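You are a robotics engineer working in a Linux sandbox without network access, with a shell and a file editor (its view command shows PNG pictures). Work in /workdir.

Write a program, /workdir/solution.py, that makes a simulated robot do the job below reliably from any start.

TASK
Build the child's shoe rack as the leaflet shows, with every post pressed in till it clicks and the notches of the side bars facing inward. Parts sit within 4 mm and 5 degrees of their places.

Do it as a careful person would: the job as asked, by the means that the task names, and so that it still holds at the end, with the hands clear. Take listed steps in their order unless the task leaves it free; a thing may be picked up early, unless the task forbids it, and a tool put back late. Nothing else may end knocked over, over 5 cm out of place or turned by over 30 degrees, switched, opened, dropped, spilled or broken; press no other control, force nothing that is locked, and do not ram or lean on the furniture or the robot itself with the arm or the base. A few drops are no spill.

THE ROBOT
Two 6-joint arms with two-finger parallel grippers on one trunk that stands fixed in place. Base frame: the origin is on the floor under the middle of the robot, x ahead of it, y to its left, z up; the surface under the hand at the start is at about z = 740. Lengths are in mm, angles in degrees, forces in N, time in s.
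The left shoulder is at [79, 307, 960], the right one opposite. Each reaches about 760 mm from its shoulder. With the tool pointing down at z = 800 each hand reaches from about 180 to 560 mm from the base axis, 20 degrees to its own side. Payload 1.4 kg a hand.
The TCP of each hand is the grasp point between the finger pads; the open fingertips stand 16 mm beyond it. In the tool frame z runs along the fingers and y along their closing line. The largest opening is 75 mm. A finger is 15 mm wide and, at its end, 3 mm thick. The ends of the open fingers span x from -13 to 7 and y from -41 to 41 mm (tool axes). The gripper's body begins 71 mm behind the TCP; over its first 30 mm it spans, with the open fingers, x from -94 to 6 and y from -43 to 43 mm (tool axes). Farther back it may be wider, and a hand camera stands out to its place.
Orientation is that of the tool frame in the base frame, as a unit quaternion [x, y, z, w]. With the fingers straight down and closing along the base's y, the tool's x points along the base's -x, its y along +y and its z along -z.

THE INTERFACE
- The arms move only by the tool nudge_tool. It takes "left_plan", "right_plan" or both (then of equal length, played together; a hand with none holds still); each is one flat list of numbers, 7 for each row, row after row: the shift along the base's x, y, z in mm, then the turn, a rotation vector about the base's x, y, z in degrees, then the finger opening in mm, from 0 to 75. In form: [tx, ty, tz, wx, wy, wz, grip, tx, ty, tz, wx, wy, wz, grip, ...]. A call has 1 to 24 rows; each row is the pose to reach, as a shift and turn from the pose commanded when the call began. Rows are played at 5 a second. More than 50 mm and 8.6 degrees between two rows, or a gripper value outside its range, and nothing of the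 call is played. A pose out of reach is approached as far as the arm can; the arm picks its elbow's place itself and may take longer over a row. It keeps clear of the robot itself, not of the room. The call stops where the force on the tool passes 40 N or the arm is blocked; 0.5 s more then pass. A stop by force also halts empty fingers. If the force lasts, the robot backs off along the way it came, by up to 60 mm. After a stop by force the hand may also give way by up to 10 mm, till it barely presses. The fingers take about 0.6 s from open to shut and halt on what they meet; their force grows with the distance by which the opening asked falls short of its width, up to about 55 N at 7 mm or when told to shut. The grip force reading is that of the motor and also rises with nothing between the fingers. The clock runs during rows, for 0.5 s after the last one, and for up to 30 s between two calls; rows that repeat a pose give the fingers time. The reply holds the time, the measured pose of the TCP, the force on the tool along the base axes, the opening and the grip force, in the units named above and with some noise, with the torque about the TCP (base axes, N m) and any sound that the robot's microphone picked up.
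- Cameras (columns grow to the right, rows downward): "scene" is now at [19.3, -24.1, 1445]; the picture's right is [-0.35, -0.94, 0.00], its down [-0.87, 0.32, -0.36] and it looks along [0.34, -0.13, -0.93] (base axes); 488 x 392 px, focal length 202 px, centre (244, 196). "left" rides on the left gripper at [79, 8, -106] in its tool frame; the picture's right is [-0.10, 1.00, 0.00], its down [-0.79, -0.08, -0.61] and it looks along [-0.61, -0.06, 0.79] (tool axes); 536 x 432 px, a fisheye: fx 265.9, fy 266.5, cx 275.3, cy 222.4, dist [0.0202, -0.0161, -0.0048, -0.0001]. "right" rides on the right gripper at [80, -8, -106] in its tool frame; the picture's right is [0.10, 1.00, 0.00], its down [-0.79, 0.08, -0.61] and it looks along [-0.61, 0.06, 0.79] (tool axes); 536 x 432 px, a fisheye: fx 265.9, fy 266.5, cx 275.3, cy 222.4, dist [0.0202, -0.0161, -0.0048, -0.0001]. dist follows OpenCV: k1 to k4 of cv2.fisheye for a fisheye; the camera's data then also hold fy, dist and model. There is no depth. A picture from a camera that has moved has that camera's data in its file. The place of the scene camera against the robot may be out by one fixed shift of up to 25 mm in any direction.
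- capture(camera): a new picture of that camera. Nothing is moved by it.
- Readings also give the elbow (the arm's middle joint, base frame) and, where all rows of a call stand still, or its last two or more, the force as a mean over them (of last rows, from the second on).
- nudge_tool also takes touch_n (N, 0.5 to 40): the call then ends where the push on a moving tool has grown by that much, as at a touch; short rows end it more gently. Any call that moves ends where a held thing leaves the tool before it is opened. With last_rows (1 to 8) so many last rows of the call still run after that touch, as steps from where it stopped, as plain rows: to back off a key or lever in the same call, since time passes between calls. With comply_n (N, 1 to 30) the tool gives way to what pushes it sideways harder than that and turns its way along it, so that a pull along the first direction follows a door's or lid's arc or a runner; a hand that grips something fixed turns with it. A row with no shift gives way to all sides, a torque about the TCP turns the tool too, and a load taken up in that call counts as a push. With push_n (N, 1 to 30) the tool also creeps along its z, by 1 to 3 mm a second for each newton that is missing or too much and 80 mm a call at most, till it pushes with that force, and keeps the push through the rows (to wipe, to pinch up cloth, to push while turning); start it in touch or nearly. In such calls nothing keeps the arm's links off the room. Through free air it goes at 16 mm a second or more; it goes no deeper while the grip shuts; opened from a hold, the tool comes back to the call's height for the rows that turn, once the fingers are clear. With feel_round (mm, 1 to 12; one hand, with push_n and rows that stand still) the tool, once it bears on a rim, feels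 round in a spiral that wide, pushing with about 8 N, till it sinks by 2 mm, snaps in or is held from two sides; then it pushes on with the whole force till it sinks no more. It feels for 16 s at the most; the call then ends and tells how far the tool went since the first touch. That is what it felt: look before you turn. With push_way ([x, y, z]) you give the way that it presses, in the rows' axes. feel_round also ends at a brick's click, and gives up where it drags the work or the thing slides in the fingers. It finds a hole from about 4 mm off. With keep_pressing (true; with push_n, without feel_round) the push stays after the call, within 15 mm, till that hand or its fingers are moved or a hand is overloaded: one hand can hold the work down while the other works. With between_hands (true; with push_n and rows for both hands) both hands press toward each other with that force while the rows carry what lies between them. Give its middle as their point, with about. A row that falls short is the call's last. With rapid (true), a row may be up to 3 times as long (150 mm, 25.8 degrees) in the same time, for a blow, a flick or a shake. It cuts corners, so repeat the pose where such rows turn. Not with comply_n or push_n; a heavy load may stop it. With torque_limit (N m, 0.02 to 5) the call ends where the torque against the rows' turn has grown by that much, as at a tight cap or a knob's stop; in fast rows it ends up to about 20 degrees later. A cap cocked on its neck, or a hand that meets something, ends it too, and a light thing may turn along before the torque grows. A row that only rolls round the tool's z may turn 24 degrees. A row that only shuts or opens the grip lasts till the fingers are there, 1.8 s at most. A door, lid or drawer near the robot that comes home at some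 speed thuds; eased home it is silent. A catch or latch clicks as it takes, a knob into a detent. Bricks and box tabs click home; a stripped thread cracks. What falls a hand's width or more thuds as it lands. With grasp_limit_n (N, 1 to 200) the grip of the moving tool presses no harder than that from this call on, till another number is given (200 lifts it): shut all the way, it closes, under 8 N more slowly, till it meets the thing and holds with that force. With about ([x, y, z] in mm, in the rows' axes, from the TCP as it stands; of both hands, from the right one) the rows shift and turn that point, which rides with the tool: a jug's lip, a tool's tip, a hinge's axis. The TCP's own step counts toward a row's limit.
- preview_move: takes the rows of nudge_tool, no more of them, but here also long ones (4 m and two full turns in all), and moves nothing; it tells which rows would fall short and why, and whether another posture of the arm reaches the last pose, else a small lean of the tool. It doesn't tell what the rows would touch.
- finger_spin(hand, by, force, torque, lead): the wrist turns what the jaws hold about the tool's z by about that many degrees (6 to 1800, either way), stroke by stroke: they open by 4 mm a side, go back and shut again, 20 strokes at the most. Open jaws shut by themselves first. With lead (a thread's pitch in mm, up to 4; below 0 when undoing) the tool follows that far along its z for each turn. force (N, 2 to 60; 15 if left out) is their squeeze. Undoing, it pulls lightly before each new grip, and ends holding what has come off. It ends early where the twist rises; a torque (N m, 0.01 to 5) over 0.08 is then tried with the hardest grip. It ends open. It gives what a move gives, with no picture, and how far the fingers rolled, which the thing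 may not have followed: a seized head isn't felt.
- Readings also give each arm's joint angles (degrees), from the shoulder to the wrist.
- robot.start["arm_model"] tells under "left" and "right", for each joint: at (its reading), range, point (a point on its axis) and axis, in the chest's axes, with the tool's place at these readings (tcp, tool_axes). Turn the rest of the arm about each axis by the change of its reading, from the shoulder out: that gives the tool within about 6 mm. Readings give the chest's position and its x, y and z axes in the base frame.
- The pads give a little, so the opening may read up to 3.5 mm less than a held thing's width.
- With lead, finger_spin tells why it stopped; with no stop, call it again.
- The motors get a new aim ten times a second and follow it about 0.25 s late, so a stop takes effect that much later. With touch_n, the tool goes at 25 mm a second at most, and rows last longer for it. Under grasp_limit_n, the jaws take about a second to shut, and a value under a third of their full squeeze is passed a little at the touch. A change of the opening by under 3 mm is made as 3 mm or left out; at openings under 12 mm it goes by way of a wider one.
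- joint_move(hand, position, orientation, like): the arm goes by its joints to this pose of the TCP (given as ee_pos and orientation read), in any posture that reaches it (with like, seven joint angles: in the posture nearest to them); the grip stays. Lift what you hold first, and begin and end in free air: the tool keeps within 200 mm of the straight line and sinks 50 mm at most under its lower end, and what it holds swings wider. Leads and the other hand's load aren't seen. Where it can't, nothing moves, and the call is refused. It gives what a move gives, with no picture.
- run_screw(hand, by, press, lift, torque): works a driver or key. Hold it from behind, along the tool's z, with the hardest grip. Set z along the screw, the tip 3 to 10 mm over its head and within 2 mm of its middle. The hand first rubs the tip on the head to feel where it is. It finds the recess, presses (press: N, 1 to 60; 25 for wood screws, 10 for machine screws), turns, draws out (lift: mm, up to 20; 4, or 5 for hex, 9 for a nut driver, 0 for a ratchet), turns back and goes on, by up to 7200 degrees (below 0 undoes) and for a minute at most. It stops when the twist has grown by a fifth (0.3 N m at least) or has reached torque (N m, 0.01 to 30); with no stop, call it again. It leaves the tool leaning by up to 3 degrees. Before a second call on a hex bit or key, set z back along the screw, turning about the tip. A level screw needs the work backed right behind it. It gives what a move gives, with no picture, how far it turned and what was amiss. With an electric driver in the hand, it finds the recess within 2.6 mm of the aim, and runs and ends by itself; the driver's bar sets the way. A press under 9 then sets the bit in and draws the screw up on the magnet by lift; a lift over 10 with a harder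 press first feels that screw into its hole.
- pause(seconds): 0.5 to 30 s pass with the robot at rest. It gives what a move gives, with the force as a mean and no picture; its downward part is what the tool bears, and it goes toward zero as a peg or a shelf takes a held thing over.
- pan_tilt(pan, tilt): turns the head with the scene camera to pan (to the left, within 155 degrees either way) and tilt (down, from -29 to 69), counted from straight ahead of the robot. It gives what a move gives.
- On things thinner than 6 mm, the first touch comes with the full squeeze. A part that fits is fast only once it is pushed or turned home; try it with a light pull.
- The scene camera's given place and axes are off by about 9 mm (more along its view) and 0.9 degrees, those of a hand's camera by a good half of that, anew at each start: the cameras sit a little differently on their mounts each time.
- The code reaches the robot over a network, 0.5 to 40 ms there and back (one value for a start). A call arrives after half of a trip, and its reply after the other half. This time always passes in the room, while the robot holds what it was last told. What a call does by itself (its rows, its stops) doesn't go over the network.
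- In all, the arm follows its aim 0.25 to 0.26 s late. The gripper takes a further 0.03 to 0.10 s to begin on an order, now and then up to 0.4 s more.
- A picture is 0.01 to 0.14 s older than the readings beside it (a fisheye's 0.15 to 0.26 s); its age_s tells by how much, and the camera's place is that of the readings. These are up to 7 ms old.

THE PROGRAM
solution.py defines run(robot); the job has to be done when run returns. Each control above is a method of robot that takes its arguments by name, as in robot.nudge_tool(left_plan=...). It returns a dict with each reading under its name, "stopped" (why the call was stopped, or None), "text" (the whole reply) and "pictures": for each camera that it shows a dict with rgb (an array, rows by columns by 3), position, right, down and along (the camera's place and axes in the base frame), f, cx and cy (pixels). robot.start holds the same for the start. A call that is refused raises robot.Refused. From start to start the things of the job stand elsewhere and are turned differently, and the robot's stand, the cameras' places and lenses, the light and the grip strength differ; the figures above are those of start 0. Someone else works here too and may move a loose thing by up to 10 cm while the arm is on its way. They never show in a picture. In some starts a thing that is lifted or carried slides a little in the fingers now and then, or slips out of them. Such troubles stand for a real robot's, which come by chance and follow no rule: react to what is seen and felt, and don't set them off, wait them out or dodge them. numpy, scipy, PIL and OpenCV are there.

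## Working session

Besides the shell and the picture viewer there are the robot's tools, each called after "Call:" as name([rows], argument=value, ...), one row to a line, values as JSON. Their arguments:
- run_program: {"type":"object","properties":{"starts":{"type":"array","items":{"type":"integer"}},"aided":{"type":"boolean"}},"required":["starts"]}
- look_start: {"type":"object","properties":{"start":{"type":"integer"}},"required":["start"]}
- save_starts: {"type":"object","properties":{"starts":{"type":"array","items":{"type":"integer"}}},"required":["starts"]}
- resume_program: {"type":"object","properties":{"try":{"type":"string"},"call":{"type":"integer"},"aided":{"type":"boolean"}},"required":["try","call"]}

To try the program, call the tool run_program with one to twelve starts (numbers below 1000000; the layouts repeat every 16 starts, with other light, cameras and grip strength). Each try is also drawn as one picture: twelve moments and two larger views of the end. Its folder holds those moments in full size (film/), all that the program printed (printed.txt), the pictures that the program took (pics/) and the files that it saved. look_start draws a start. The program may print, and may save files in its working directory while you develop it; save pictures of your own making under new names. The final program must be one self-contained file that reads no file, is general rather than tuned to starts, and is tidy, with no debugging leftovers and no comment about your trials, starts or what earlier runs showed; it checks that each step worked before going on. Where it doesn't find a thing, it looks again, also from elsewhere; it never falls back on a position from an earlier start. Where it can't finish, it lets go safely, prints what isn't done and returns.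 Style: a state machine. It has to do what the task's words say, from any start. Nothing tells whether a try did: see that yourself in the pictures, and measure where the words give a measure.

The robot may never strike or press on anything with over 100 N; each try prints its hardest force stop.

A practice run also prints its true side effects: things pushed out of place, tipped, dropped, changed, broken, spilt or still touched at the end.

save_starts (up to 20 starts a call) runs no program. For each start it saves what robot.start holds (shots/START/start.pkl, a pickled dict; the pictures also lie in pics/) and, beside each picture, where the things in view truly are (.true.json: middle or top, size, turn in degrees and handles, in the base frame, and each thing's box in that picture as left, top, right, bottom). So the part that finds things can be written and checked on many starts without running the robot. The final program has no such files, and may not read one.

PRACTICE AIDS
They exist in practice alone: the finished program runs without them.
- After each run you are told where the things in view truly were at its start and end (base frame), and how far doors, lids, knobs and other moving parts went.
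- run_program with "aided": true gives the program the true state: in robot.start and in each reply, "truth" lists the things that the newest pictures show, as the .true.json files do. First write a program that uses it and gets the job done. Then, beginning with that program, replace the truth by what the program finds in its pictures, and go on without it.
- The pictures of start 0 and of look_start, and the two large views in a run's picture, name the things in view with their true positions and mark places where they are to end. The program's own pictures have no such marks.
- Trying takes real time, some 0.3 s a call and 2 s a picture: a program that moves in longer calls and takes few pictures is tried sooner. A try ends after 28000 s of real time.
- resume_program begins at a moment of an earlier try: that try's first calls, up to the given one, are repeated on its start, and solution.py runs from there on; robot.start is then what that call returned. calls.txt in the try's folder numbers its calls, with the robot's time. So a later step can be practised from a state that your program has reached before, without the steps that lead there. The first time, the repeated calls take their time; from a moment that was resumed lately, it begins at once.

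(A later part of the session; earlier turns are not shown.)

```bash
cd /workdir && python -c "
import cv2,numpy as np
ims=[cv2.resize(cv2.imread(f'runs/026_start14/over/{n:03d}.jpg')[:480],None,fx=.8,fy=.8,interpolation=cv2.INTER_AREA) for n in (8,12,16,32,48,52,114,118,231)]
cv2.imwrite('v/a.png',np.vstack([np.hstack(ims[i:i+3]) for i in (0,3,6)]))"; sed -n '330,560p' src/d_sight.py
```

```text
        if fit and fit.share > self.least_share(thing):
            belief.observe_thing(view.name, thing, fit)
            thing.seen, thing.misses = thing.seen + 1, 0
            if thing.kind in BARS and not thing.built and abs(thing.side) < 2:
                self.tell_side(view, thing, fit.pose)
        elif fit and fit.count > (90 if thing.kind is SHELF else 25) and (fit.share < 0.35 or thing.misses):
            thing.misses += 1
        return fit

    @staticmethod
    def least_share(thing):
        """How much of its outline a thing has to show. A shelf that is off by one slat still shows over half of it."""
        return max(0.5, 0.78 - 0.02 * thing.misses) if thing.kind is SHELF and thing.misses else 0.5

    def follow_all(self, view, things):
        """Follows the things, the largest in the picture first and rods last, since the first steady the camera's pose."""
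        back = inv(self.belief.camera(view.name))

        def prominence(thing):
            P = apply(back @ self.belief.where(thing), thing.kind.shape.points)
            size = np.sum(view.shows(P) * thing.kind.shape.step / norm(P))
            return not thing.kind.round, size * (0.3 if thing.kind in STORES else 1)
        return {thing: self.follow(view, thing) for thing in sorted(things, key=prominence, reverse=True)}

    def follow_known(self, view):
        """Follows all things. Where several are missed at once, it is the arm that is not where it was believed to be."""
        belief = self.belief
        misses = {thing: thing.misses for thing in belief.known()}
        fits = self.follow_all(view, misses)
        missed = [t.misses > misses[t] for t, fit in fits.items() if fit and not (t.base or t.hand or t.kind.round)]
        if sum(missed) > 1 and np.mean(missed) >= 0.5:
            belief.distrust(view.name)
            for thing in misses:
                thing.misses = misses[thing]
            self.follow_all(view, misses)

    def tell_side(self, view, bar, X):
        """Weighs on which side a bar's notches are, by which way round its faces explain the shading better."""
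        grid = np.stack(np.meshgrid(np.arange(-8, 8.1, 1), np.arange(-52, 52.1, 1.3), [32.5]), -1).reshape(-1, 3)
        P = apply(X, grid)
        P = P[view.shows(P)]
        P = P[self.unhidden(P, P, None, *self.surroundings(view.name, [bar]))]
        if len(P) < 500:
            return
        shade, left_over = np.log(sample(view.rgb, view.pixels(P)[None])[0].max(1) + 20), []
        for T in (X, X @ turn("z", 180)):
            eye, rays = inv(T)[:3, 3], unit(P) @ T[:3, :3]
            hit = eye + rays * np.minimum(bar.kind.shape.cast(eye, rays), 1e4)[:, None]
            face = np.select([norm(hit) > 200, hit[:, 2] > 33.6, np.abs(hit[:, 0]) > 9.1, np.abs(hit[:, 2] - 19) < 0.1,
                              np.abs(hit[:, 0] + 6) < 0.1], range(5), 5)
            means = np.bincount(face, shade) / np.maximum(np.bincount(face), 1)
            left_over.append(np.mean((shade - means[face]) ** 2))
        bar.side += np.log(left_over[1] / left_over[0]) * len(P) / len(grid)
        if bar.side < 0:
            bar.side = -bar.side
            self.belief.turn_round(bar)

    def vote_on_rail(self, view, rail, T):
        """For each half of a rail at T: above nil if its edges show there, below if they show better elsewhere or not at all."""
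        X, votes = inv(self.belief.camera(view.name)) @ T, []
        eye, close = inv(X)[:3, 3], np.array([[2, 1.6], [1.6, 2]])
        points, side = RAIL.shape.outline(eye, view.focal[0])[0], unit(np.cross(UP, eye))
        points = points[view.shows(apply(X, points))]
        points = points[self.unhidden(apply(X, points), apply(X, points), None, *self.surroundings(view.name, [rail]))]
        for way in (1, -1):
            half = points[np.abs(way * points[:, 2] - 93) < 53]
            if len(half) < 12 or np.ptp(half[:, 2]) < 50:
                votes.append(0)
                continue
            lever = 0.5 + way * np.array([half[:, 2].min(), half[:, 2].max()]) / RAIL.length
            here, anywhere = (view.rod_sides(X, half, side, close + k * np.outer(lever, lever))[1] for k in (0, 100))
            votes.append(np.clip(here - max(0.38, anywhere - 0.08), -0.16, 0.08))
        return votes

    def from_above(self, view, height, xs, ys):
        """Pixels of a level grid over the table, and its points in the camera's axes."""
        grid = np.stack(np.meshgrid(xs, ys, [TABLE + height], indexing="ij"), -1)[:, :, 0]
        P = apply(inv(self.belief.camera(view.name)), grid)
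        return view.pixels(P), P

    def bare(self, view, thing):
        """Mask of the pixels that no other thing and no arm accounts for; a bar also stands out on things of other colours."""
        mask, (things, arms) = view.open.copy(), self.surroundings(view.name, self.belief.group(thing))
        for kind, X in things:
            points = apply(X, kind.shape.points)
            if view.shows(points).any() and (thing.kind not in BARS or kind.colour in (thing.kind.colour, "wood")):
                view.cover(mask, points, 2)
        for x, y, z, r in arms[arms[:, 2] > arms[:, 3]]:
            view.cover(mask, apply(aligned(UP, unit([x, y, z])), RING * r) + [x, y, z], 1)
        return mask

    def candidates(self, view, thing, depths):
        """Places and headings on the table at which a blob of the thing's colour and size lies, the clearest first."""
        kind = thing.kind
        cell = 2.5 if kind.round else 4.0
        xs, ys = np.arange(*depths, cell), np.arange(-700, 700, cell)
        uv, P = self.from_above(view, 12 if kind.round else 24, xs, ys)
        usable = view.shows(P, self.bare(view, thing)) & (norm(P) < (1100 if view.name == "scene" else 520))
        if usable.sum() < 500:
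            return []
        values = sample(view.signal(kind.colour), uv)
        values = np.clip(values - np.median(values[usable]), -0.2, 0.8) * usable.astype(np.float32)
        offsets = np.arange(-int(kind.shape.ball[3] / cell) - 6, 1) * cell
        offsets = np.stack(np.meshgrid(*[np.r_[offsets, -offsets[-2::-1]]] * 2, indexing="ij"), -1)
        headings, responses, hidden = np.arange(0, 180, 2 if kind is RAIL else 5), [], []
        for angle in headings:
            plan = offsets @ turn("z", angle)[:2, :2]
            beyond = np.min([(np.abs(plan - box[:2]) - box[2:]).max(2) for box in kind.footprint], 0)
            inner, ring = (part / part.sum() for part in (beyond < 0, np.abs(beyond - 9) < 5))
            responses.append(cv2.filter2D(values, -1, inner - ring, borderType=cv2.BORDER_CONSTANT))
            hidden.append(cv2.filter2D(np.float32(~usable), -1, inner) if kind in BARS else 0 * values)
        merits = np.array(responses) * (1 + np.minimum(hidden, 0.6))
        best, which = merits.max(0), merits.argmax(0)
        peaks = np.argwhere((best == maximum_filter(best, int(44 / cell))) & (best > 0.17))
        return [(xs[i], ys[j], headings[which[i, j]]) for i, j in sorted(peaks, key=lambda p: -best[tuple(p)])[:8]]

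    def propped(self, thing, frame, camera):
        """A frame on the table, raised toward the camera and tipped so that a part along its x rests on what lies there."""
        along = np.repeat(np.linspace(-0.5, 0.5, 31) * thing.kind.length, 2)
        points, sky = apply(frame, np.c_[along, np.tile([-9, 9], 31), 0 * along]), frame[:3, 3] + 5000 * UP
        heights = np.zeros(len(points))
        for other in self.belief.known():
            if not (other.hand or other.built or other.kind is POST or other is thing):
                depth = other.kind.shape.cast(apply(inv(other.pose), sky), unit(points - sky) @ other.pose[:3, :3])
                heights = np.maximum(heights, norm(points - sky) - depth)
        slopes = np.linspace(-0.4, 0.4, 41)
        lifts = (heights - np.outer(slopes, along)).max(1)
        toward = camera[:3, 3] - frame[:3, 3]
        return shifted(frame, lifts.min() * toward / toward[2]) @ turn("y", -slopes[lifts.argmin()] / DEG)

    def locate(self, view, thing, x, y, angle):
        """The best fit of the thing, lying in any of its ways, near a place: score, fit, resting pose and its doubt."""
        belief, kind, fits = self.belief, thing.kind, []
        back, flat = inv(belief.camera(view.name)), at(x, y, TABLE) @ turn("z", angle)
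        others, arms = self.surroundings(view.name, belief.group(thing))
        riders = [(rider.kind, back @ flat @ inv(thing.pose) @ rider.pose) for rider in belief.group(thing)[1:]]
        surroundings, beds = (others + riders, arms), [(flat, 0)]
        if kind.width and (frame := self.propped(thing, flat, inv(back)))[2, 3] > TABLE + 2:
            beds.append((frame, spread([0, 0, 6], [6, 4, 0])))
        for rest, (frame, rocking) in itertools.product(kind.rests, beds):
            A = adjoint(inv(frame @ rest)) @ belief.camera_moves(view.name)
            doubt = np.linalg.inv(np.linalg.inv(A @ belief.P @ A.T) + np.linalg.inv(spread(4, 1)))
            near, far = (carried(self.lying_doubt(kind, mm) + rocking, frame, frame @ rest) for mm in (10, 40))
            fit = self.fit(view, kind, back @ frame @ rest, doubt + near, surroundings)
            if fit and kind is RAIL:
                X = self.slide(view, fit.pose)
                fit = None if X is None else self.fit(view, kind, X, spread(1.5, 0.3), surroundings)
            if fit and fit.count > 30 and self.is_whole(view, kind, fit.pose) and not self.taken(thing, inv(back) @ fit.pose):
                fits.append((fit.share - 0.08 * (rest is not kind.rests[0]) - 0.04 * (frame is not flat), fit, frame @ rest, far))
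            if fits and fits[-1][0] > 0.85:
                break
        return max(fits, key=lambda f: f[0], default=(0,))

    @staticmethod
    def is_whole(view, kind, X):
        """Whether both ends of a find are in view; and for a post, that it isn't a stretch of something longer."""
        if kind is POST:
            hue = sample(view.signal(kind.colour), view.pixels(apply(X, np.outer([-72, -46, 46, 72], UP))))
            if np.abs(np.diff(hue))[::2].min() < 0.15:
                return False
        return view.shows(apply(X, kind.ends)).all()

    @staticmethod
    def slide(view, X):
        """Moves a rail along itself to where the bright line in the picture ends; None if that has no clear end."""
        z, length = np.arange(-300, 301), int(RAIL.length)
        lines = apply(X, z[:, None, None] * UP + np.outer([0, -10, 10], unit(np.cross(UP, inv(X)[:3, 3]))))
        values, shown = sample(view.signal("silver"), view.pixels(lines)), view.shows(lines[:, 0])
        ridge = (np.clip(values[:, 0] - values[:, 1:].mean(1), 0, 0.4) - 0.15) * shown
        rise = 8 * gaussian_filter1d(values[:, 0], 2.5, order=1) * shown
        ends = np.clip([rise[:-length], -rise[length:]], 0, 0.6)
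        best = np.argmax(np.convolve(ridge, np.ones(length + 1), "valid") / 20 + ends.sum(0))
        return X @ at(0, 0, z[best] + length / 2) if ends[:, best].max() > 0.3 else None

    @staticmethod
    def lying_doubt(kind, mm):
        height = 2 if kind.round else 0.2
        return spread([mm, mm, height], [0.1, 0.08 * height + 0.1, min(8, 0.8 * mm / kind.length / DEG)])

    def discover(self, view, depths):
        """Looks, between two values of x, for the things that have no pose or have twice not been found at it."""
        belief = self.belief
        for kind in [SHELF] if view.name == "scene" else [SHELF, *BARS, BLOCK, HOLDER, POST, RAIL]:
            store = next((t for t in belief.of(*STORES) if STORES[t.kind][0] is kind), None)
            if store and store.pose is None:
                continue
            if store:
                self.restock(view, store)
            missing = [t for t in belief.of(kind) if t.pose is None
                       or (t.misses > 1 and not (t.base or t.hand or kind in STORES))]
            if not missing:
                continue
            places = [place for place in self.candidates(view, missing[0], depths) if place[0] < depths[1] - 50]
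            finds = [self.locate(view, missing[0], *place) for place in places]
            least = 0.65 if kind.width else self.least_share(missing[0])
            for _, fit, T, doubt in sorted((f for f in finds if f[0] > least), key=lambda f: -f[0]):
                if not missing or self.taken(missing[0], belief.camera(view.name) @ fit.pose):
                    continue
                thing = missing[0]
                belief.put(thing, T, doubt)
                belief.observe_thing(view.name, thing, fit)
                thing.side = 0.0
                if kind not in STORES or self.stock(view, thing):
                    self.follow_all(view, belief.group(missing.pop(0)))

    def shows_in(self, view, part, T):
        """The share of a part's outline that the picture shows at T; None if too little would be in view."""
        X = inv(self.belief.camera(view.name)) @ T
        fit = self.fit(view, part.kind, X, spread(1, 0.3), self.surroundings(view.name, [part]))
        return fit.share if fit and fit.count > 20 else None

    def stock(self, view, store):
        """Fills the post block or the rail holder; where the picture doesn't show the parts, it was something else."""
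        belief, (kind, slots, doubt) = self.belief, STORES[store.kind]
        for part, slot in zip(belief.of(kind), slots):
            belief.put(part, store.pose @ slot, doubt, store)
        shares = [share for part in belief.of(kind) if (share := self.shows_in(view, part, part.pose)) is not None]
        if len(shares) < 4 or np.median(shares) < 0.45:
            for thing in belief.group(store):
                belief.lose(thing)
        return store.pose is not None

    def restock(self, view, store):
        """Looks for missing posts or rails in the free places of their store. A post seen there is not lying about."""
        kind, slots, doubt = STORES[store.kind]
        for T in store.pose @ np.array(slots):
            astray = [t for t in self.belief.of(kind) if t.pose is None or kind is POST and not (t.base or t.hand)]
            part = min(astray, key=lambda t: t.pose is not None, default=None)
            if part and not self.taken(part, T, store) and (self.shows_in(view, part, T) or 0) > 0.7:
                self.belief.put(part, T, doubt, store)
```

View /workdir/v/a.png

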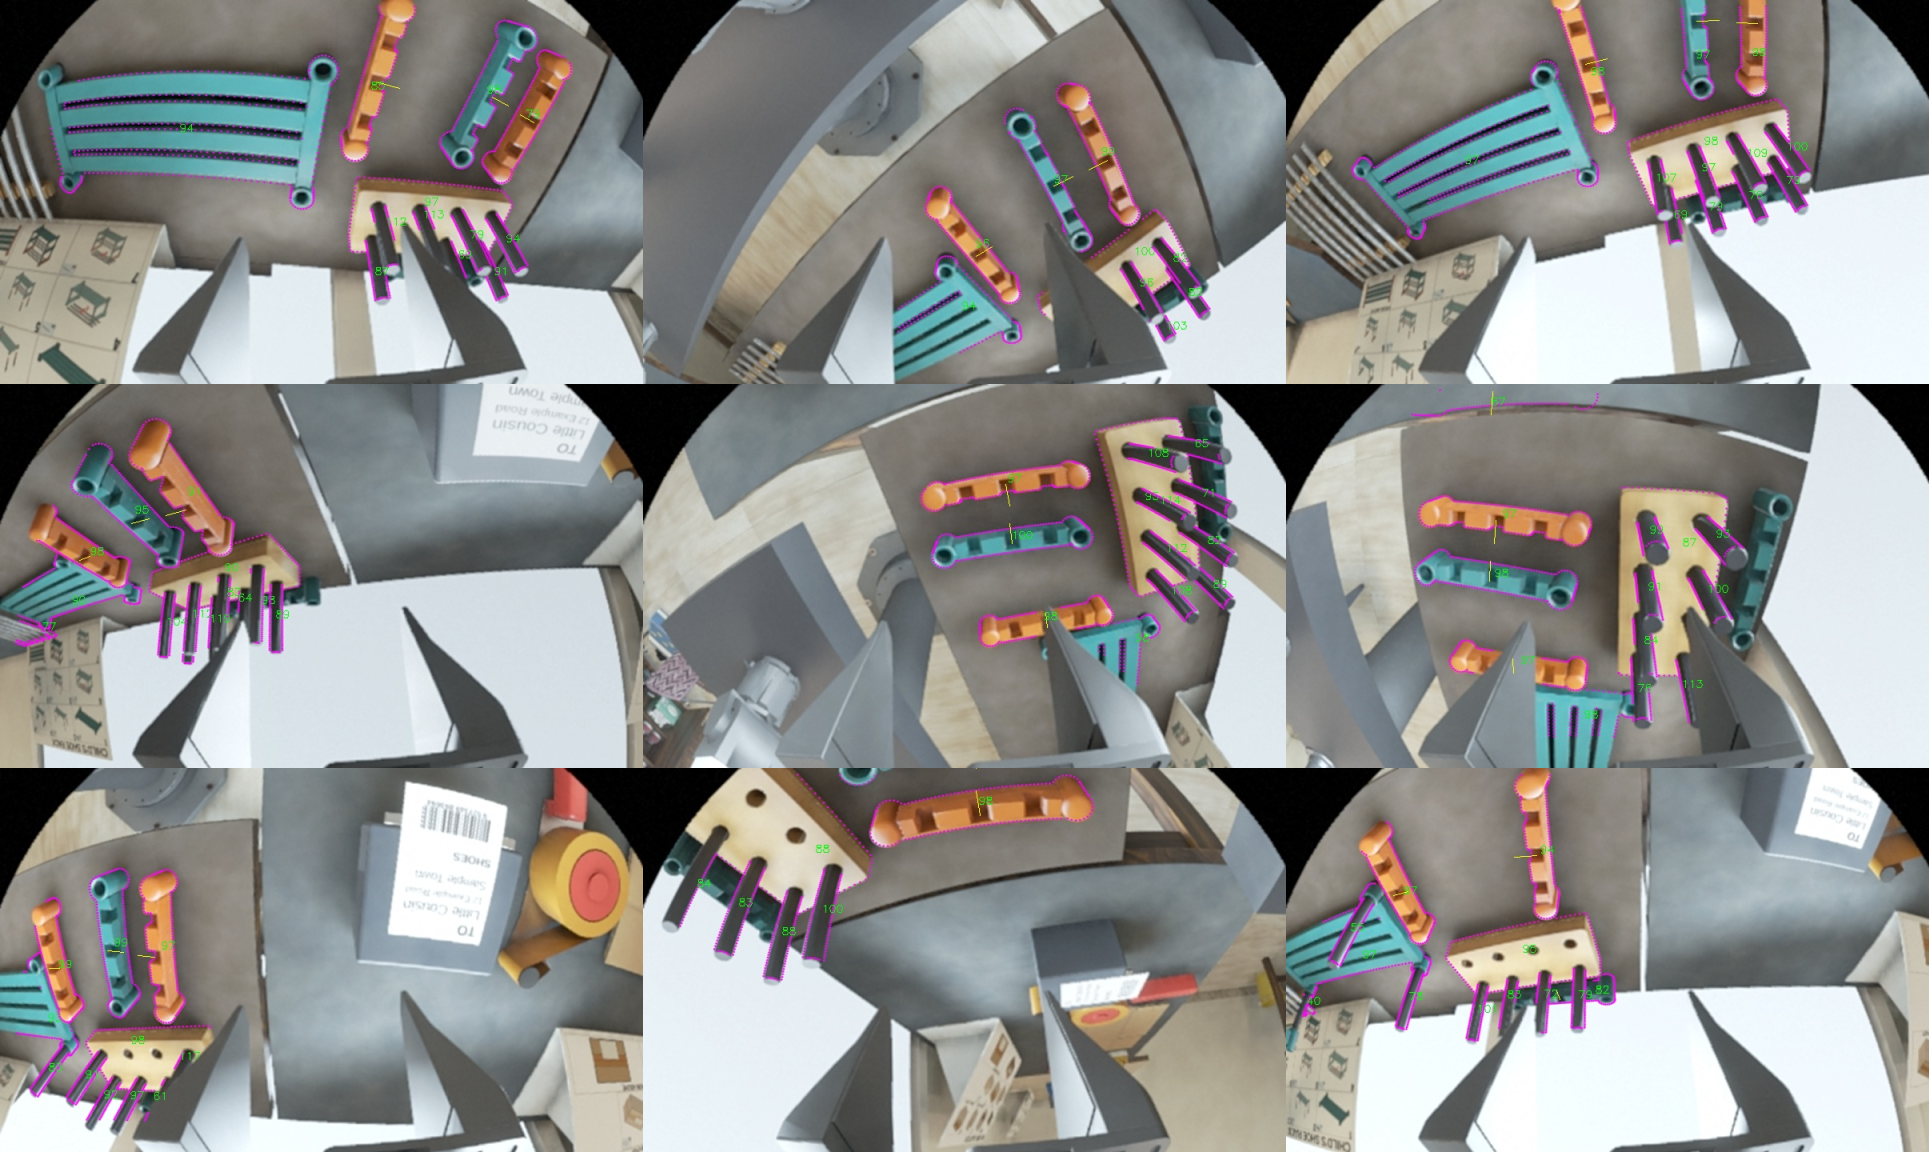

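```bash
cd /workdir && ls && wc -l src/*.py && cat mk.sh && ls runs | tail -15
```

```text
build.py
dev
mk.sh
mont.py
pics
runs
shots
solution.py
src
src_bak_025
src_bak_026
start0
v
   230 src/a_geometry.py
   261 src/b_shapes.py
   221 src/c_belief.py
   614 src/d_sight.py
   146 src/e_room.py
   222 src/f_arm.py
   306 src/g_plan.py
   696 src/h_job.py
  2696 total
#!/bin/bash
# usage: mk.sh [snapshot to resume from]
cd /workdir
echo "RESUME = '$1'; STATES = 'survey choose review search pick carry hand_over set_down fit lay secure press check_bar check_rails recover finish'.split()" > dev/conf.py
python build.py solution.py dev/snap.py dev/conf.py dev/trace.py $2
025_start7
025_start8
025_start9
026_start0
026_start10
026_start11
026_start12
026_start13
026_start14
026_start15
026_start23
026_start3
026_start5
026_start6
026_start9
```

```bash
cd /workdir && cat src/a_geometry.py src/b_shapes.py
```

```text
"""Builds the child's shoe rack with two soft arms and their hand cameras.

Lengths are in mm, forces in N and angles in radians unless a name or a call says degrees.
Poses are 4 x 4 matrices in the base frame; small changes of pose are twists (shift, turn).
"""
import collections
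import contextlib
import functools
import itertools
import re

import cv2
import numpy as np
from scipy.ndimage import gaussian_filter1d, maximum_filter, uniform_filter1d
from scipy.optimize import linear_sum_assignment
from scipy.sparse.csgraph import dijkstra
from scipy.spatial.transform import Rotation

HANDS = ("left", "right")
OTHER = {"left": "right", "right": "left"}
TABLE = 740.0
DEG = np.pi / 180
UP = np.array([0.0, 0.0, 1.0])


class Trouble(Exception):
    """A step did not work; the state machine decides what to try next."""


class NoWay(Trouble):
    """An arm can't get to a pose; nothing has been touched."""


# ---------------------------------------------------------------- geometry

def norm(v):
    return np.linalg.norm(v, axis=-1)


def unit(v):
    v = np.asarray(v, float)
    return v / (norm(v)[..., None] + 1e-12)


def hat(w):
    return np.array([[0, -w[2], w[1]], [w[2], 0, -w[0]], [-w[1], w[0], 0.0]])


def expm(w):
    angle = np.sqrt(w[0] ** 2 + w[1] ** 2 + w[2] ** 2)
    if angle < 1e-12:
        return np.eye(3)
    K = hat(np.asarray(w) / angle)
    return np.eye(3) + np.sin(angle) * K + (1 - np.cos(angle)) * K @ K


def logm(R):
    return Rotation.from_matrix(R).as_rotvec()


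def pose(R, p):
    T = np.eye(4)
    T[:3, :3], T[:3, 3] = R, p
    return T


def at(x, y=0.0, z=0.0):
    return pose(np.eye(3), [x, y, z])


def turn(axis, degrees):
    return pose(expm(degrees * DEG * np.eye(3)["xyz".index(axis)]), 0)


def twist(d):
    return pose(expm(d[3:]), d[:3])


def inv(T):
    R = T[:3, :3].T
    return pose(R, -R @ T[:3, 3])


def apply(T, P):
    return np.asarray(P, float) @ np.swapaxes(T[..., :3, :3], -1, -2) + (T[:3, 3] if T.ndim == 2 else T[..., None, :3, 3])


def shifted(T, d):
    T = T.copy()
    T[..., :3, 3] += d
    return T


def adjoint(T):
    """Takes a twist from the axes of T to those of the base."""
    A = np.zeros((6, 6))
    A[:3, :3] = A[3:, 3:] = T[:3, :3]
    A[:3, 3:] = hat(T[:3, 3]) @ T[:3, :3]
    return A


def between(A, B):
    """Shift and turn, in base axes, that lead from pose A to pose B."""
    return np.r_[B[:3, 3] - A[:3, 3], logm(B[:3, :3] @ A[:3, :3].T)]


def spread(shift, degrees):
    """Covariance of a twist from its standard deviations along and about the three axes."""
    return np.diag(np.r_[np.broadcast_to(shift, 3), np.broadcast_to(degrees, 3) * DEG] ** 2)


def carried(covariance, frame, T):
    """The covariance of a twist in the axes of the frame, as that of pose T in its own axes."""
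    A = adjoint(inv(T) @ frame)
    return A @ covariance @ A.T


def local(A, B):
    """The twist, in the axes of A, that leads to B."""
    return between(np.eye(4), inv(A) @ B)


def aligned(a, b):
    """The smallest turn that takes direction a to direction b."""
    axis = np.cross(a, b)
    return pose(expm(unit(axis) * np.arctan2(norm(axis), a @ b)), 0)


def tool(p, azimuth=0.0, tilt=0.0):
    """A hand at p that points down, tilted toward the azimuth (both in degrees)."""
    return at(*p) @ turn("z", azimuth) @ turn("y", 180 - tilt)


def heading(v):
    return np.arctan2(v[1], v[0]) / DEG


# ---------------------------------------------------------------- kinematics

JOINTS = [0, 1, 3, 4, 5, 6]


def turned(axis, angle, v):
    """Vectors v turned about a unit axis, for arrays of angles."""
    c, s = np.cos(angle)[..., None], np.sin(angle)[..., None]
    return v * c + np.cross(axis, v) * s + axis * (np.sum(axis * v, -1)[..., None] * (1 - c))


def angle_about(axis, a, b):
    """The angle about the axis that takes a to b."""
    along = np.sum(a * axis, -1) * np.sum(b * axis, -1)
    return np.arctan2(np.sum(axis * np.cross(a, b), -1), np.sum(a * b, -1) - along)


class Kinematics:
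    """One arm: a swivel, three parallel pitch joints and two crossing wrist joints."""

    def __init__(self, start, hand):
        model, chest = start["arm_model"][hand], np.array(start["chest position"])
        self.home = np.array(model["at"])[JOINTS] * DEG
        self.limits = np.array(model["range"])[JOINTS] * DEG
        self.points = np.array(model["point"])[JOINTS] + chest
        self.axes = unit(np.array(model["axis"])[JOINTS])
        axes = Rotation.from_matrix(np.array(model["tool_axes"]).T).as_matrix()
        self.tcp = pose(axes, model["tcp"] + chest)
        p, a = self.points, self.axes
        self.wrist = p[5] + a[5] * ((p[4] - p[5]) @ a[5])

    def frames(self, q):
        """How each link has moved from its home pose: (..., 6, 4, 4)."""
        q = np.asarray(q) - self.home
        out = np.zeros(q.shape + (4, 4))
        T = np.eye(4)
        for i in range(6):
            K = hat(self.axes[i])
            R = np.eye(3) + np.sin(q[..., i, None, None]) * K + (1 - np.cos(q[..., i, None, None])) * (K @ K)
            E = np.zeros(R.shape[:-2] + (4, 4))
            E[..., :3, :3], E[..., :3, 3], E[..., 3, 3] = R, self.points[i] - R @ self.points[i], 1
            T = out[..., i, :, :] = T @ E
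        return out

    def forward(self, q):
        return self.frames(q)[..., 5, :, :] @ self.tcp

    def joint_lines(self, q):
        F = self.frames(q)
        R = F[..., :3, :3]
        return (R @ self.points[..., None])[..., 0] + F[..., :3, 3], (R @ self.axes[..., None])[..., 0]

    def jacobian(self, q, point):
        """Motion of a point that rides with the tool, and the tool's turn, for each joint."""
        p, a = self.joint_lines(q)
        return np.swapaxes(np.concatenate([np.cross(a, np.asarray(point)[..., None, :] - p), a], -1), -1, -2)

    def weight_torque(self, q):
        """About what each joint bears of the arm's weight, in N m."""
        p, a = self.joint_lines(q)
        hand = p[5] + 0.35 * (self.forward(q)[:3, 3] - p[5])
        masses = [(1, (p[1] + p[2]) / 2, 1.2), (2, (p[2] + p[3]) / 2, 1.0), (3, p[4], 0.45), (4, p[5], 0.4),
                  (5, hand, 0.7)]
        return sum(np.sum(a * np.cross(c - p, -0.00981 * m * UP), 1) * (np.arange(6) <= link) for link, c, m in masses)

    def inverse(self, T):
        """Joint angles for an array of tool poses; NaN where the arm is too short."""
        p, a = self.points, self.axes
        M = T @ inv(self.tcp)
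        R = M[..., :3, :3]
        wrist = R @ self.wrist + M[..., :3, 3] - p[0]
        q1 = angle_about(a[0], self.wrist - p[0], wrist)
        wrist, roll = turned(a[0], -q1, wrist) + p[0], turned(a[0], -q1, R @ a[5])
        yaw = unit(np.cross(a[1], roll)) * np.sign(np.cross(a[1], a[5]) @ a[4])
        pitch = angle_about(a[1], a[4], yaw)
        q5 = angle_about(yaw, turned(a[1], pitch, a[5]), roll)
        q6 = angle_about(roll, yaw, turned(a[0], -q1, R @ a[4]))
        flat = np.eye(3) - np.outer(a[1], a[1])
        goal = (wrist - turned(a[1], pitch, self.wrist - p[3]) - p[1]) @ flat
        upper, fore = (p[2] - p[1]) @ flat, (p[3] - p[2]) @ flat
        cos = (np.sum(goal ** 2, -1) - upper @ upper - fore @ fore) / (2 * norm(upper) * norm(fore))
        bend = angle_about(a[1], upper, fore)
        q3 = np.sign(bend) * np.arccos(np.where(np.abs(cos) < 1, cos, np.nan)) - bend
        q2 = angle_about(a[1], upper + turned(a[1], q3, fore), goal)
        q = self.home + np.stack([q1, q2, q3, pitch - q2 - q3, q5, q6], -1)
        middle = self.limits.mean(1)
        return (q - middle + np.pi) % (2 * np.pi) - np.pi + middle

    def margin(self, q, elbow=22):
        """Distance to the nearest end of a joint's range, in degrees; the elbow is to stay bent by the given angle."""
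        limits = self.limits.copy()
        limits[2, 0] = elbow * DEG
        return np.nan_to_num(np.minimum(q - limits[:, 0], limits[:, 1] - q).min(-1) / DEG, nan=-90.0)
# ---------------------------------------------------------------- shapes

RING = np.array([[np.cos(a), np.sin(a), 0] for a in np.arange(24) * np.pi / 12])


def spaced(a, b, step):
    """Points spread evenly between a and b, the ends left out."""
    a, b = np.asarray(a, float), np.asarray(b, float)
    n = max(1, int(norm(b - a) / step))
    return a + (np.arange(n)[:, None] + 0.5) / n * (b - a)


def cast_balls(balls, eye, rays):
    """How far each ray goes till it meets each ball (x, y, z, r)."""
    offset = balls[:, :3] - eye
    along = rays @ offset.T
    square = along ** 2 - np.sum(offset ** 2, 1) + balls[:, 3] ** 2
    depth = np.sqrt(np.maximum(square, 0))
    return np.where((square > 0) & (along + depth > 0), along - depth, np.inf)


class Shape:
    """Boxes (x0, x1, y0, y1, z0, z1), tubes (x, y, z0, z1, r), domes (x, y, z, r, height), dark holes (x, y, z, r)."""

    def __init__(self, boxes=(), tubes=(), domes=(), holes=(), step=5.0):
        self.boxes = np.array(boxes, float).reshape(-1, 3, 2)
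        self.tubes = np.array(tubes, float).reshape(-1, 5)
        self.domes = np.array(domes, float).reshape(-1, 5)
        self.holes = np.array(holes, float).reshape(-1, 4)
        self.step = step
        lines = []
        for box, axis, i, j in itertools.product(self.boxes, range(3), range(2), range(2)):
            ends = box.T.copy()
            ends[:, axis - 1], ends[:, axis - 2] = box[axis - 1, i], box[axis - 2, j]
            lines.append((spaced(*ends, step), np.eye(3)[axis]))
        for x, y, z0, z1, r in self.tubes:
            lines += [(RING * r + [x, y, z], np.cross(UP, RING)) for z in (z0, z1)]
        self.lines = lines
        self.points = np.vstack([p for p, _ in lines] + [[[x, y, z + h]] for x, y, z, _, h in self.domes])
        self.low, self.high = self.points.min(0), self.points.max(0)
        self.ball = np.r_[self.low + self.high, norm(self.high - self.low)] / 2
        self.corners = np.array(list(itertools.product(*zip(self.low, self.high))))

    def outline(self, eye, focal):
        """Points of the silhouette seen from the eye, with the direction that leads out of it."""
        lines = list(self.lines)
        for x, y, z0, z1, r in self.tubes:
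            toward = np.r_[eye[:2] - [x, y], 0]
            spread = np.arccos(min(r / (norm(toward) + 1e-9), 1))
            for side in (-spread, spread):
                foot = r * unit(turned(UP, side, toward)) + [x, y, 0]
                lines.append((spaced(foot + z0 * UP, foot + z1 * UP, 3), UP))
        for x, y, z, r, height in self.domes:
            size = np.array([r, r, height])
            toward = (eye - [x, y, z]) / size
            ring = apply(aligned(UP, unit(toward)), RING)
            rim = toward / (toward @ toward) + np.sqrt(max(1 - 1 / (toward @ toward), 0)) * ring
            lines.append((rim * size + [x, y, z], np.cross(toward, ring) * size))
        points = np.vstack([p for p, _ in lines])
        rays = points - eye
        out = unit(np.cross(np.vstack([np.broadcast_to(d, p.shape) for p, d in lines]), rays))
        a, b = (self.cast(eye, unit(rays + k * out)) for k in (-0.05, 0.05))
        edge = (np.isinf(a) ^ np.isinf(b)) & (np.abs(np.minimum(a, b) - norm(rays)) < 5)
        points, rays, out = points[edge], rays[edge], np.where(np.isinf(a)[:, None], -out, out)[edge]
        pixel = out * norm(rays)[:, None] / focal
        clear = np.isinf(self.cast(eye, unit(rays + 2.5 * pixel))) & np.isfinite(self.cast(eye, unit(rays - 2 * pixel)))
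        return points[clear], out[clear]

    def cast(self, eye, rays):
        """How far each ray goes till it meets the shape; inf if it never does."""
        rays = np.where(np.abs(rays) < 1e-9, 1e-9, rays)
        ends = (self.boxes - eye[:, None]) / rays[:, None, :, None]
        enter, leave = np.minimum(ends[..., 0], ends[..., 1]).max(2), np.maximum(ends[..., 0], ends[..., 1]).min(2)
        hits = [np.where((enter < leave) & (enter > 0), enter, np.inf)]
        offset = eye[:2] - self.tubes[:, :2]
        a, b = np.sum(rays[:, :2] ** 2, 1)[:, None], rays[:, :2] @ offset.T
        root = np.sqrt(np.maximum(b * b - a * (np.sum(offset ** 2, 1) - self.tubes[:, 4] ** 2), 0))
        z0, z1 = ((self.tubes[:, i] - eye[2]) / rays[:, 2:] for i in (2, 3))
        enter, leave = np.maximum((-b - root) / a, np.minimum(z0, z1)), np.minimum((root - b) / a, np.maximum(z0, z1))
        hits.append(np.where((enter < leave) & (enter > 0), enter, np.inf))
        for x, y, z, r, height in self.domes:
            squash = np.array([1, 1, r / height])
            ball = np.array([[x, y, z * squash[2], r]])
            hits.append(cast_balls(ball, eye * squash, unit(rays * squash)) / norm(rays * squash)[:, None])
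        return np.hstack(hits).min(1)

    def shows_hole(self, eye, rays):
        found = np.zeros(len(rays), bool)
        for x, y, z, r in self.holes:
            found |= norm(eye[:2] + rays[:, :2] * (z - eye[2]) / (rays[:, 2:] + 1e-9) - [x, y]) < r
        return found

    def distance(self, points):
        beyond = np.abs(points[:, None] - self.boxes.mean(2)) - (self.boxes[..., 1] - self.boxes[..., 0]) / 2
        tubes = self.tubes.copy()
        tubes[:, 3] = self.high[2]
        around = np.stack([norm(points[:, None, :2] - tubes[:, :2]) - tubes[:, 4],
                           np.maximum(tubes[:, 2] - points[:, 2:], points[:, 2:] - tubes[:, 3])], -1)
        return np.hstack([norm(np.maximum(d, 0)) + np.minimum(d.max(2), 0) for d in (beyond, around)]).min(1)


class Rod(Shape):
    """A rod along z. Its outline is made of its two sides and of the near rims of its ends."""

    def __init__(self, radius, length):
        super().__init__(tubes=[(0, 0, -length / 2, length / 2, radius)])
        self.radius, self.half = radius, length / 2

    def outline(self, eye, focal):
        toward = unit(eye * [1, 1, 0])
        side = np.cross(UP, toward)
        axis = spaced((3 - self.half) * UP, (self.half - 3) * UP, self.half / 24)
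        points, out = [axis + self.radius * side, axis - self.radius * side], [0 * axis + side, 0 * axis - side]
        for end in (-UP, UP):
            across = np.linspace(-0.55, 0.55, 6)[:, None]
            facing = across * side + np.sqrt(1 - across ** 2) * toward
            points.append(self.radius * facing + self.half * end)
            square = unit(np.cross(np.cross(UP, facing), points[-1] - eye))
            out.append(square * np.sign(square @ end)[:, None])
        return np.vstack(points), np.vstack(out)


# ---------------------------------------------------------------- the parts, as the leaflet's kit has them

SOCKET_X, SOCKET_Y, NOTCH_PITCH = 155.0, 72.0, 40.5
SOCKETS = [(x, y) for x in (-SOCKET_X, SOCKET_X) for y in (-SOCKET_Y, SOCKET_Y)]
POST_MIDDLE, STOREY, BAR_FOOT, RAIL_MIDDLE = 67.0, 122.0, 108.0, 134.0
GROOVES = np.arange(-100, 101, 40)
BEVEL = 1.3
LEAFLET_LEAN, LEAFLET_HEIGHT = 65.0, 260.0


class Kind:
    """A kind of thing: its shape and colour, its long axis, and the ways in which it can lie on the table.

    Its footprint is made of rectangles (x, y, half length, half breadth); its solid is a plainer shape to keep clear of.
    """

    def __init__(self, name, shape, colour, axis, rests, width=0.0, weight=0.0, footprint=None, solid=None):
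        self.name, self.shape, self.colour, self.rests = name, shape, colour, rests
        self.width, self.weight = width, weight
        self.axis = np.eye(3)["xyz".index(axis)]
        self.round = isinstance(shape, Rod)
        size = shape.high - shape.low
        self.length, self.breadth = size @ self.axis, np.median(size)
        self.ends = shape.ball[:3] + np.outer([-0.5, 0.5], self.axis * (self.length - self.breadth))
        self.balls = np.array([np.r_[p, self.breadth / 2] for p in np.linspace(*self.ends, int(self.length / 16))])
        self.solid = solid or shape
        self.footprint = np.array(footprint or [(0, 0, self.length / 2, self.breadth / 2)])


def bar_shape(capped):
    """A side bar along y; its notches open upward and toward +x."""
    cuts = [-61] + [y + d for y in (-NOTCH_PITCH, 0, NOTCH_PITCH) for d in (-7.25, 7.25)] + [61]
    boxes = [(-9.2, 9.2, -61, 61, 8.4, 19), (-9.2, -6, -61, 61, 19, 33.7)]
    boxes += [(-6, 9.2, y0, y1, 19, 33.7) for y0, y1 in zip(cuts[::2], cuts[1::2])]
    ends = (-SOCKET_Y, SOCKET_Y)
    if capped:
        return Shape(boxes, [(0, y, 0, 31.5, 12.5) for y in ends], [(0, y, 30, 12.9, 8.4) for y in ends], step=3)
    return Shape(boxes, [(0, y, 0, 40, 12.5) for y in ends], holes=[(0, y, 40, 11) for y in ends], step=3)


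def shelf_shape():
    boxes = [(x - 9, x + 9, -62.5, 62.5, 4.5, 19.5) for x in (-SOCKET_X, SOCKET_X)]
    boxes += [(-150, 150, y - 11.5, y + 11.5, 11.5, 17.5) for y in np.arange(-1.5, 2) * 32.1]
    return Shape(boxes, [(x, y, 7, 26, 13) for x, y in SOCKETS], holes=[(x, y, 26, 11) for x, y in SOCKETS], step=7)


def holder_shape():
    boxes = [(x - 10, x + 10, -118, 118, 0, 12) for x in (-110, 110)] + [(-100, 100, -12, 12, 0, 7.4)]
    boxes += [(x - 10, x + 10, y - 2.9, y + 2.9, 12, 17.8) for x in (-110, 110) for y in np.r_[GROOVES - 9.6, GROOVES + 9.6]]
    return Shape(boxes, step=7)


def bar_rests(height):
    lying = [at(0, 0, 12.5) @ turn("z", -90) @ turn("y", roll) @ at(0, 0, -height / 2) for roll in (90, -90)]
    return [turn("z", -90)] + lying


SHELF = Kind("shelf", shelf_shape(), "teal", "x", [np.eye(4)])
BLOCK = Kind("post block", Shape([(-46.3, 46.3, -100, 100, 0, 30)], step=6), "wood", "y", [turn("z", -90)])
HOLDER = Kind("rail holder", holder_shape(), "wood", "x", [np.eye(4)],
              footprint=[(-110, 0, 10, 118), (110, 0, 10, 118), (0, 0, 100, 12)],
              solid=Shape([(-120, -100, -118, 118, 0, 18), (100, 120, -118, 118, 0, 18), (-100, 100, -12, 12, 0, 7.4)]))
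POST = Kind("post", Rod(8, 118), "black", "z", [at(0, 0, 8) @ turn("y", 90)], 16, 0.25)
RAIL = Kind("rail", Rod(6, 320), "silver", "z", [at(0, 0, 6) @ turn("y", 90)], 12, 0.6)
MIDDLE_BAR = Kind("middle bar", bar_shape(False), "teal", "y", bar_rests(40), 18.4, 0.4)
TOP_BAR = Kind("top bar", bar_shape(True), "orange", "y", bar_rests(38), 18.4, 0.4)
BARS = (MIDDLE_BAR, TOP_BAR)
KIT = [SHELF, BLOCK, HOLDER] + [POST] * 8 + [MIDDLE_BAR] * 2 + [TOP_BAR] * 2 + [RAIL] * 6
SEATED = spread(0.3, 0.3)
STORES = {BLOCK: (POST, [at(x, y, POST_MIDDLE) for x in (-25, 25) for y in (-75, -25, 25, 75)], spread([0.4, 0.4, 0.3], 0.6)),
          HOLDER: (RAIL, [at(0, y, 18) @ turn("y", 90) for y in GROOVES], spread([0.2, 0.5, 0.5], 0.1))}


# ---------------------------------------------------------------- the robot's own shape

MOUNTS = {"left": pose(expm(np.radians([-28.44, -31.35, 91.78])), [78.85, 7.82, -105.57]),
          "right": pose(expm(np.radians([-30.6, -27.74, 81.11])), [79.26, -7.82, -106.42])}
FINGER_SKEW = {"left": 0.0, "right": 0.33}  # degrees between the fingers' edges, as their camera sees them, and the pads
FINGER = np.array([  # z, thickness, bevel of the inner face, x of the back edge
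    [-71, 10, 3, -50], [-45, 22, 2.9, -50], [-42, 20.24, 2.78, -47.77], [-32, 16.14, 2.15, -40.6],
    [-20, 11.09, 1.43, -32.88], [-9, 6.84, 0.8, -26.06], [-2, 5.71, 0.31, -21.54], [6, 4.24, 0.05, -15.89],
    [13, 3.13, 0.11, -9.23], [16, 2.79, 0, -6.4]])
FINGER_FRONT = 5.7
WIDE = 75.0


def finger_at(z):
    return [np.interp(z, FINGER[:, 0], FINGER[:, i]) for i in (1, 2, 3)]


def finger_edges():
    """The three edges of each wide open finger that its camera sees."""
    z = np.r_[15.5, 15, 14, np.arange(13, -42, -1.5)]
    thickness, bevel, back = finger_at(z)
    front = FINGER_FRONT + 0 * z
    return np.array([np.c_[x, side * (WIDE / 2 + y), z] for side in (-1, 1)
                     for x, y in ((front, thickness), (front, bevel), (back, 0 * z))])


@functools.lru_cache(maxsize=None)
def hand_balls(opening):
    """Balls (x, y, z, r) in tool axes that fill the hand, and the room that each is to be given."""
    balls = []
    for side, z in itertools.product((-1, 1), (14.4, 7, -2, -11, -21, -33, -46, -61)):
        thickness, _, back = finger_at(z)
        r = thickness / 2 + 0.2
        balls += [(x, side * (opening + thickness) / 2, z, r, max(0, -z / 12))
                  for x in np.linspace(back + r, FINGER_FRONT - r, 3)]
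    balls += [(x, y, -86, 17, 8) for x in (-79, -56, -32, -9) for y in (-28, 0, 28)]
    balls += [(-44, 0, z, 36, 12) for z in (-125, -160, -195)]
    balls += [(15, 0, -112, 12, 8), (40, 0, -120, 12, 8), (65, 0, -126, 12, 8), (86, 0, -115, 21, 8)]
    return np.array(balls)[:, :4], np.array(balls)[:, 4]


def moved_balls(T, balls):
    centres = apply(T, balls[:, :3])
    return np.concatenate([centres, np.broadcast_to(balls[:, 3:], centres.shape[:-1] + (1,))], -1)


def ball_gaps(a, b):
    """The least gap between two sets of balls."""
    squares = np.sum(a[..., None, :3] ** 2, -1) + np.sum(b[..., None, :, :3] ** 2, -1)
    squares = squares - 2 * a[..., :3] @ np.swapaxes(b[..., :3], -1, -2)
    return (np.sqrt(np.maximum(squares, 0)) - a[..., 3:] - b[..., None, :, 3]).min((-2, -1))


LINK_BALLS, UPPER_ARM = 14, 7


def arm_balls(kin, q, opening):
    """The balls of the hand and then, from the wrist to the foot, those of the links; with their room."""
    points, axes = kin.joint_lines(q)
    shoulder, elbow, wrist, yaw = (points[..., i, :] for i in (1, 2, 3, 4))
    centres = [yaw, yaw - 35 * axes[..., 4, :]] + [wrist + k * (elbow - wrist) for k in (0, 0.2, 0.4, 0.6, 0.8)]
    centres += [elbow + k * (shoulder - elbow) for k in (0, 0.2, 0.4, 0.6, 0.8, 1)] + [shoulder - 40 * UP]
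    radii = np.array([42, 38, 44, 40, 45, 50, 55, 55, 45, 42, 42, 42, 50, 50.0])
    links = np.concatenate([np.stack(centres, -2), np.broadcast_to(radii[:, None], q.shape[:-1] + (LINK_BALLS, 1))], -1)
    balls, room = hand_balls(round(opening))
    return np.concatenate([moved_balls(kin.forward(q), balls), links], -2), np.r_[room, [15] * LINK_BALLS]
```

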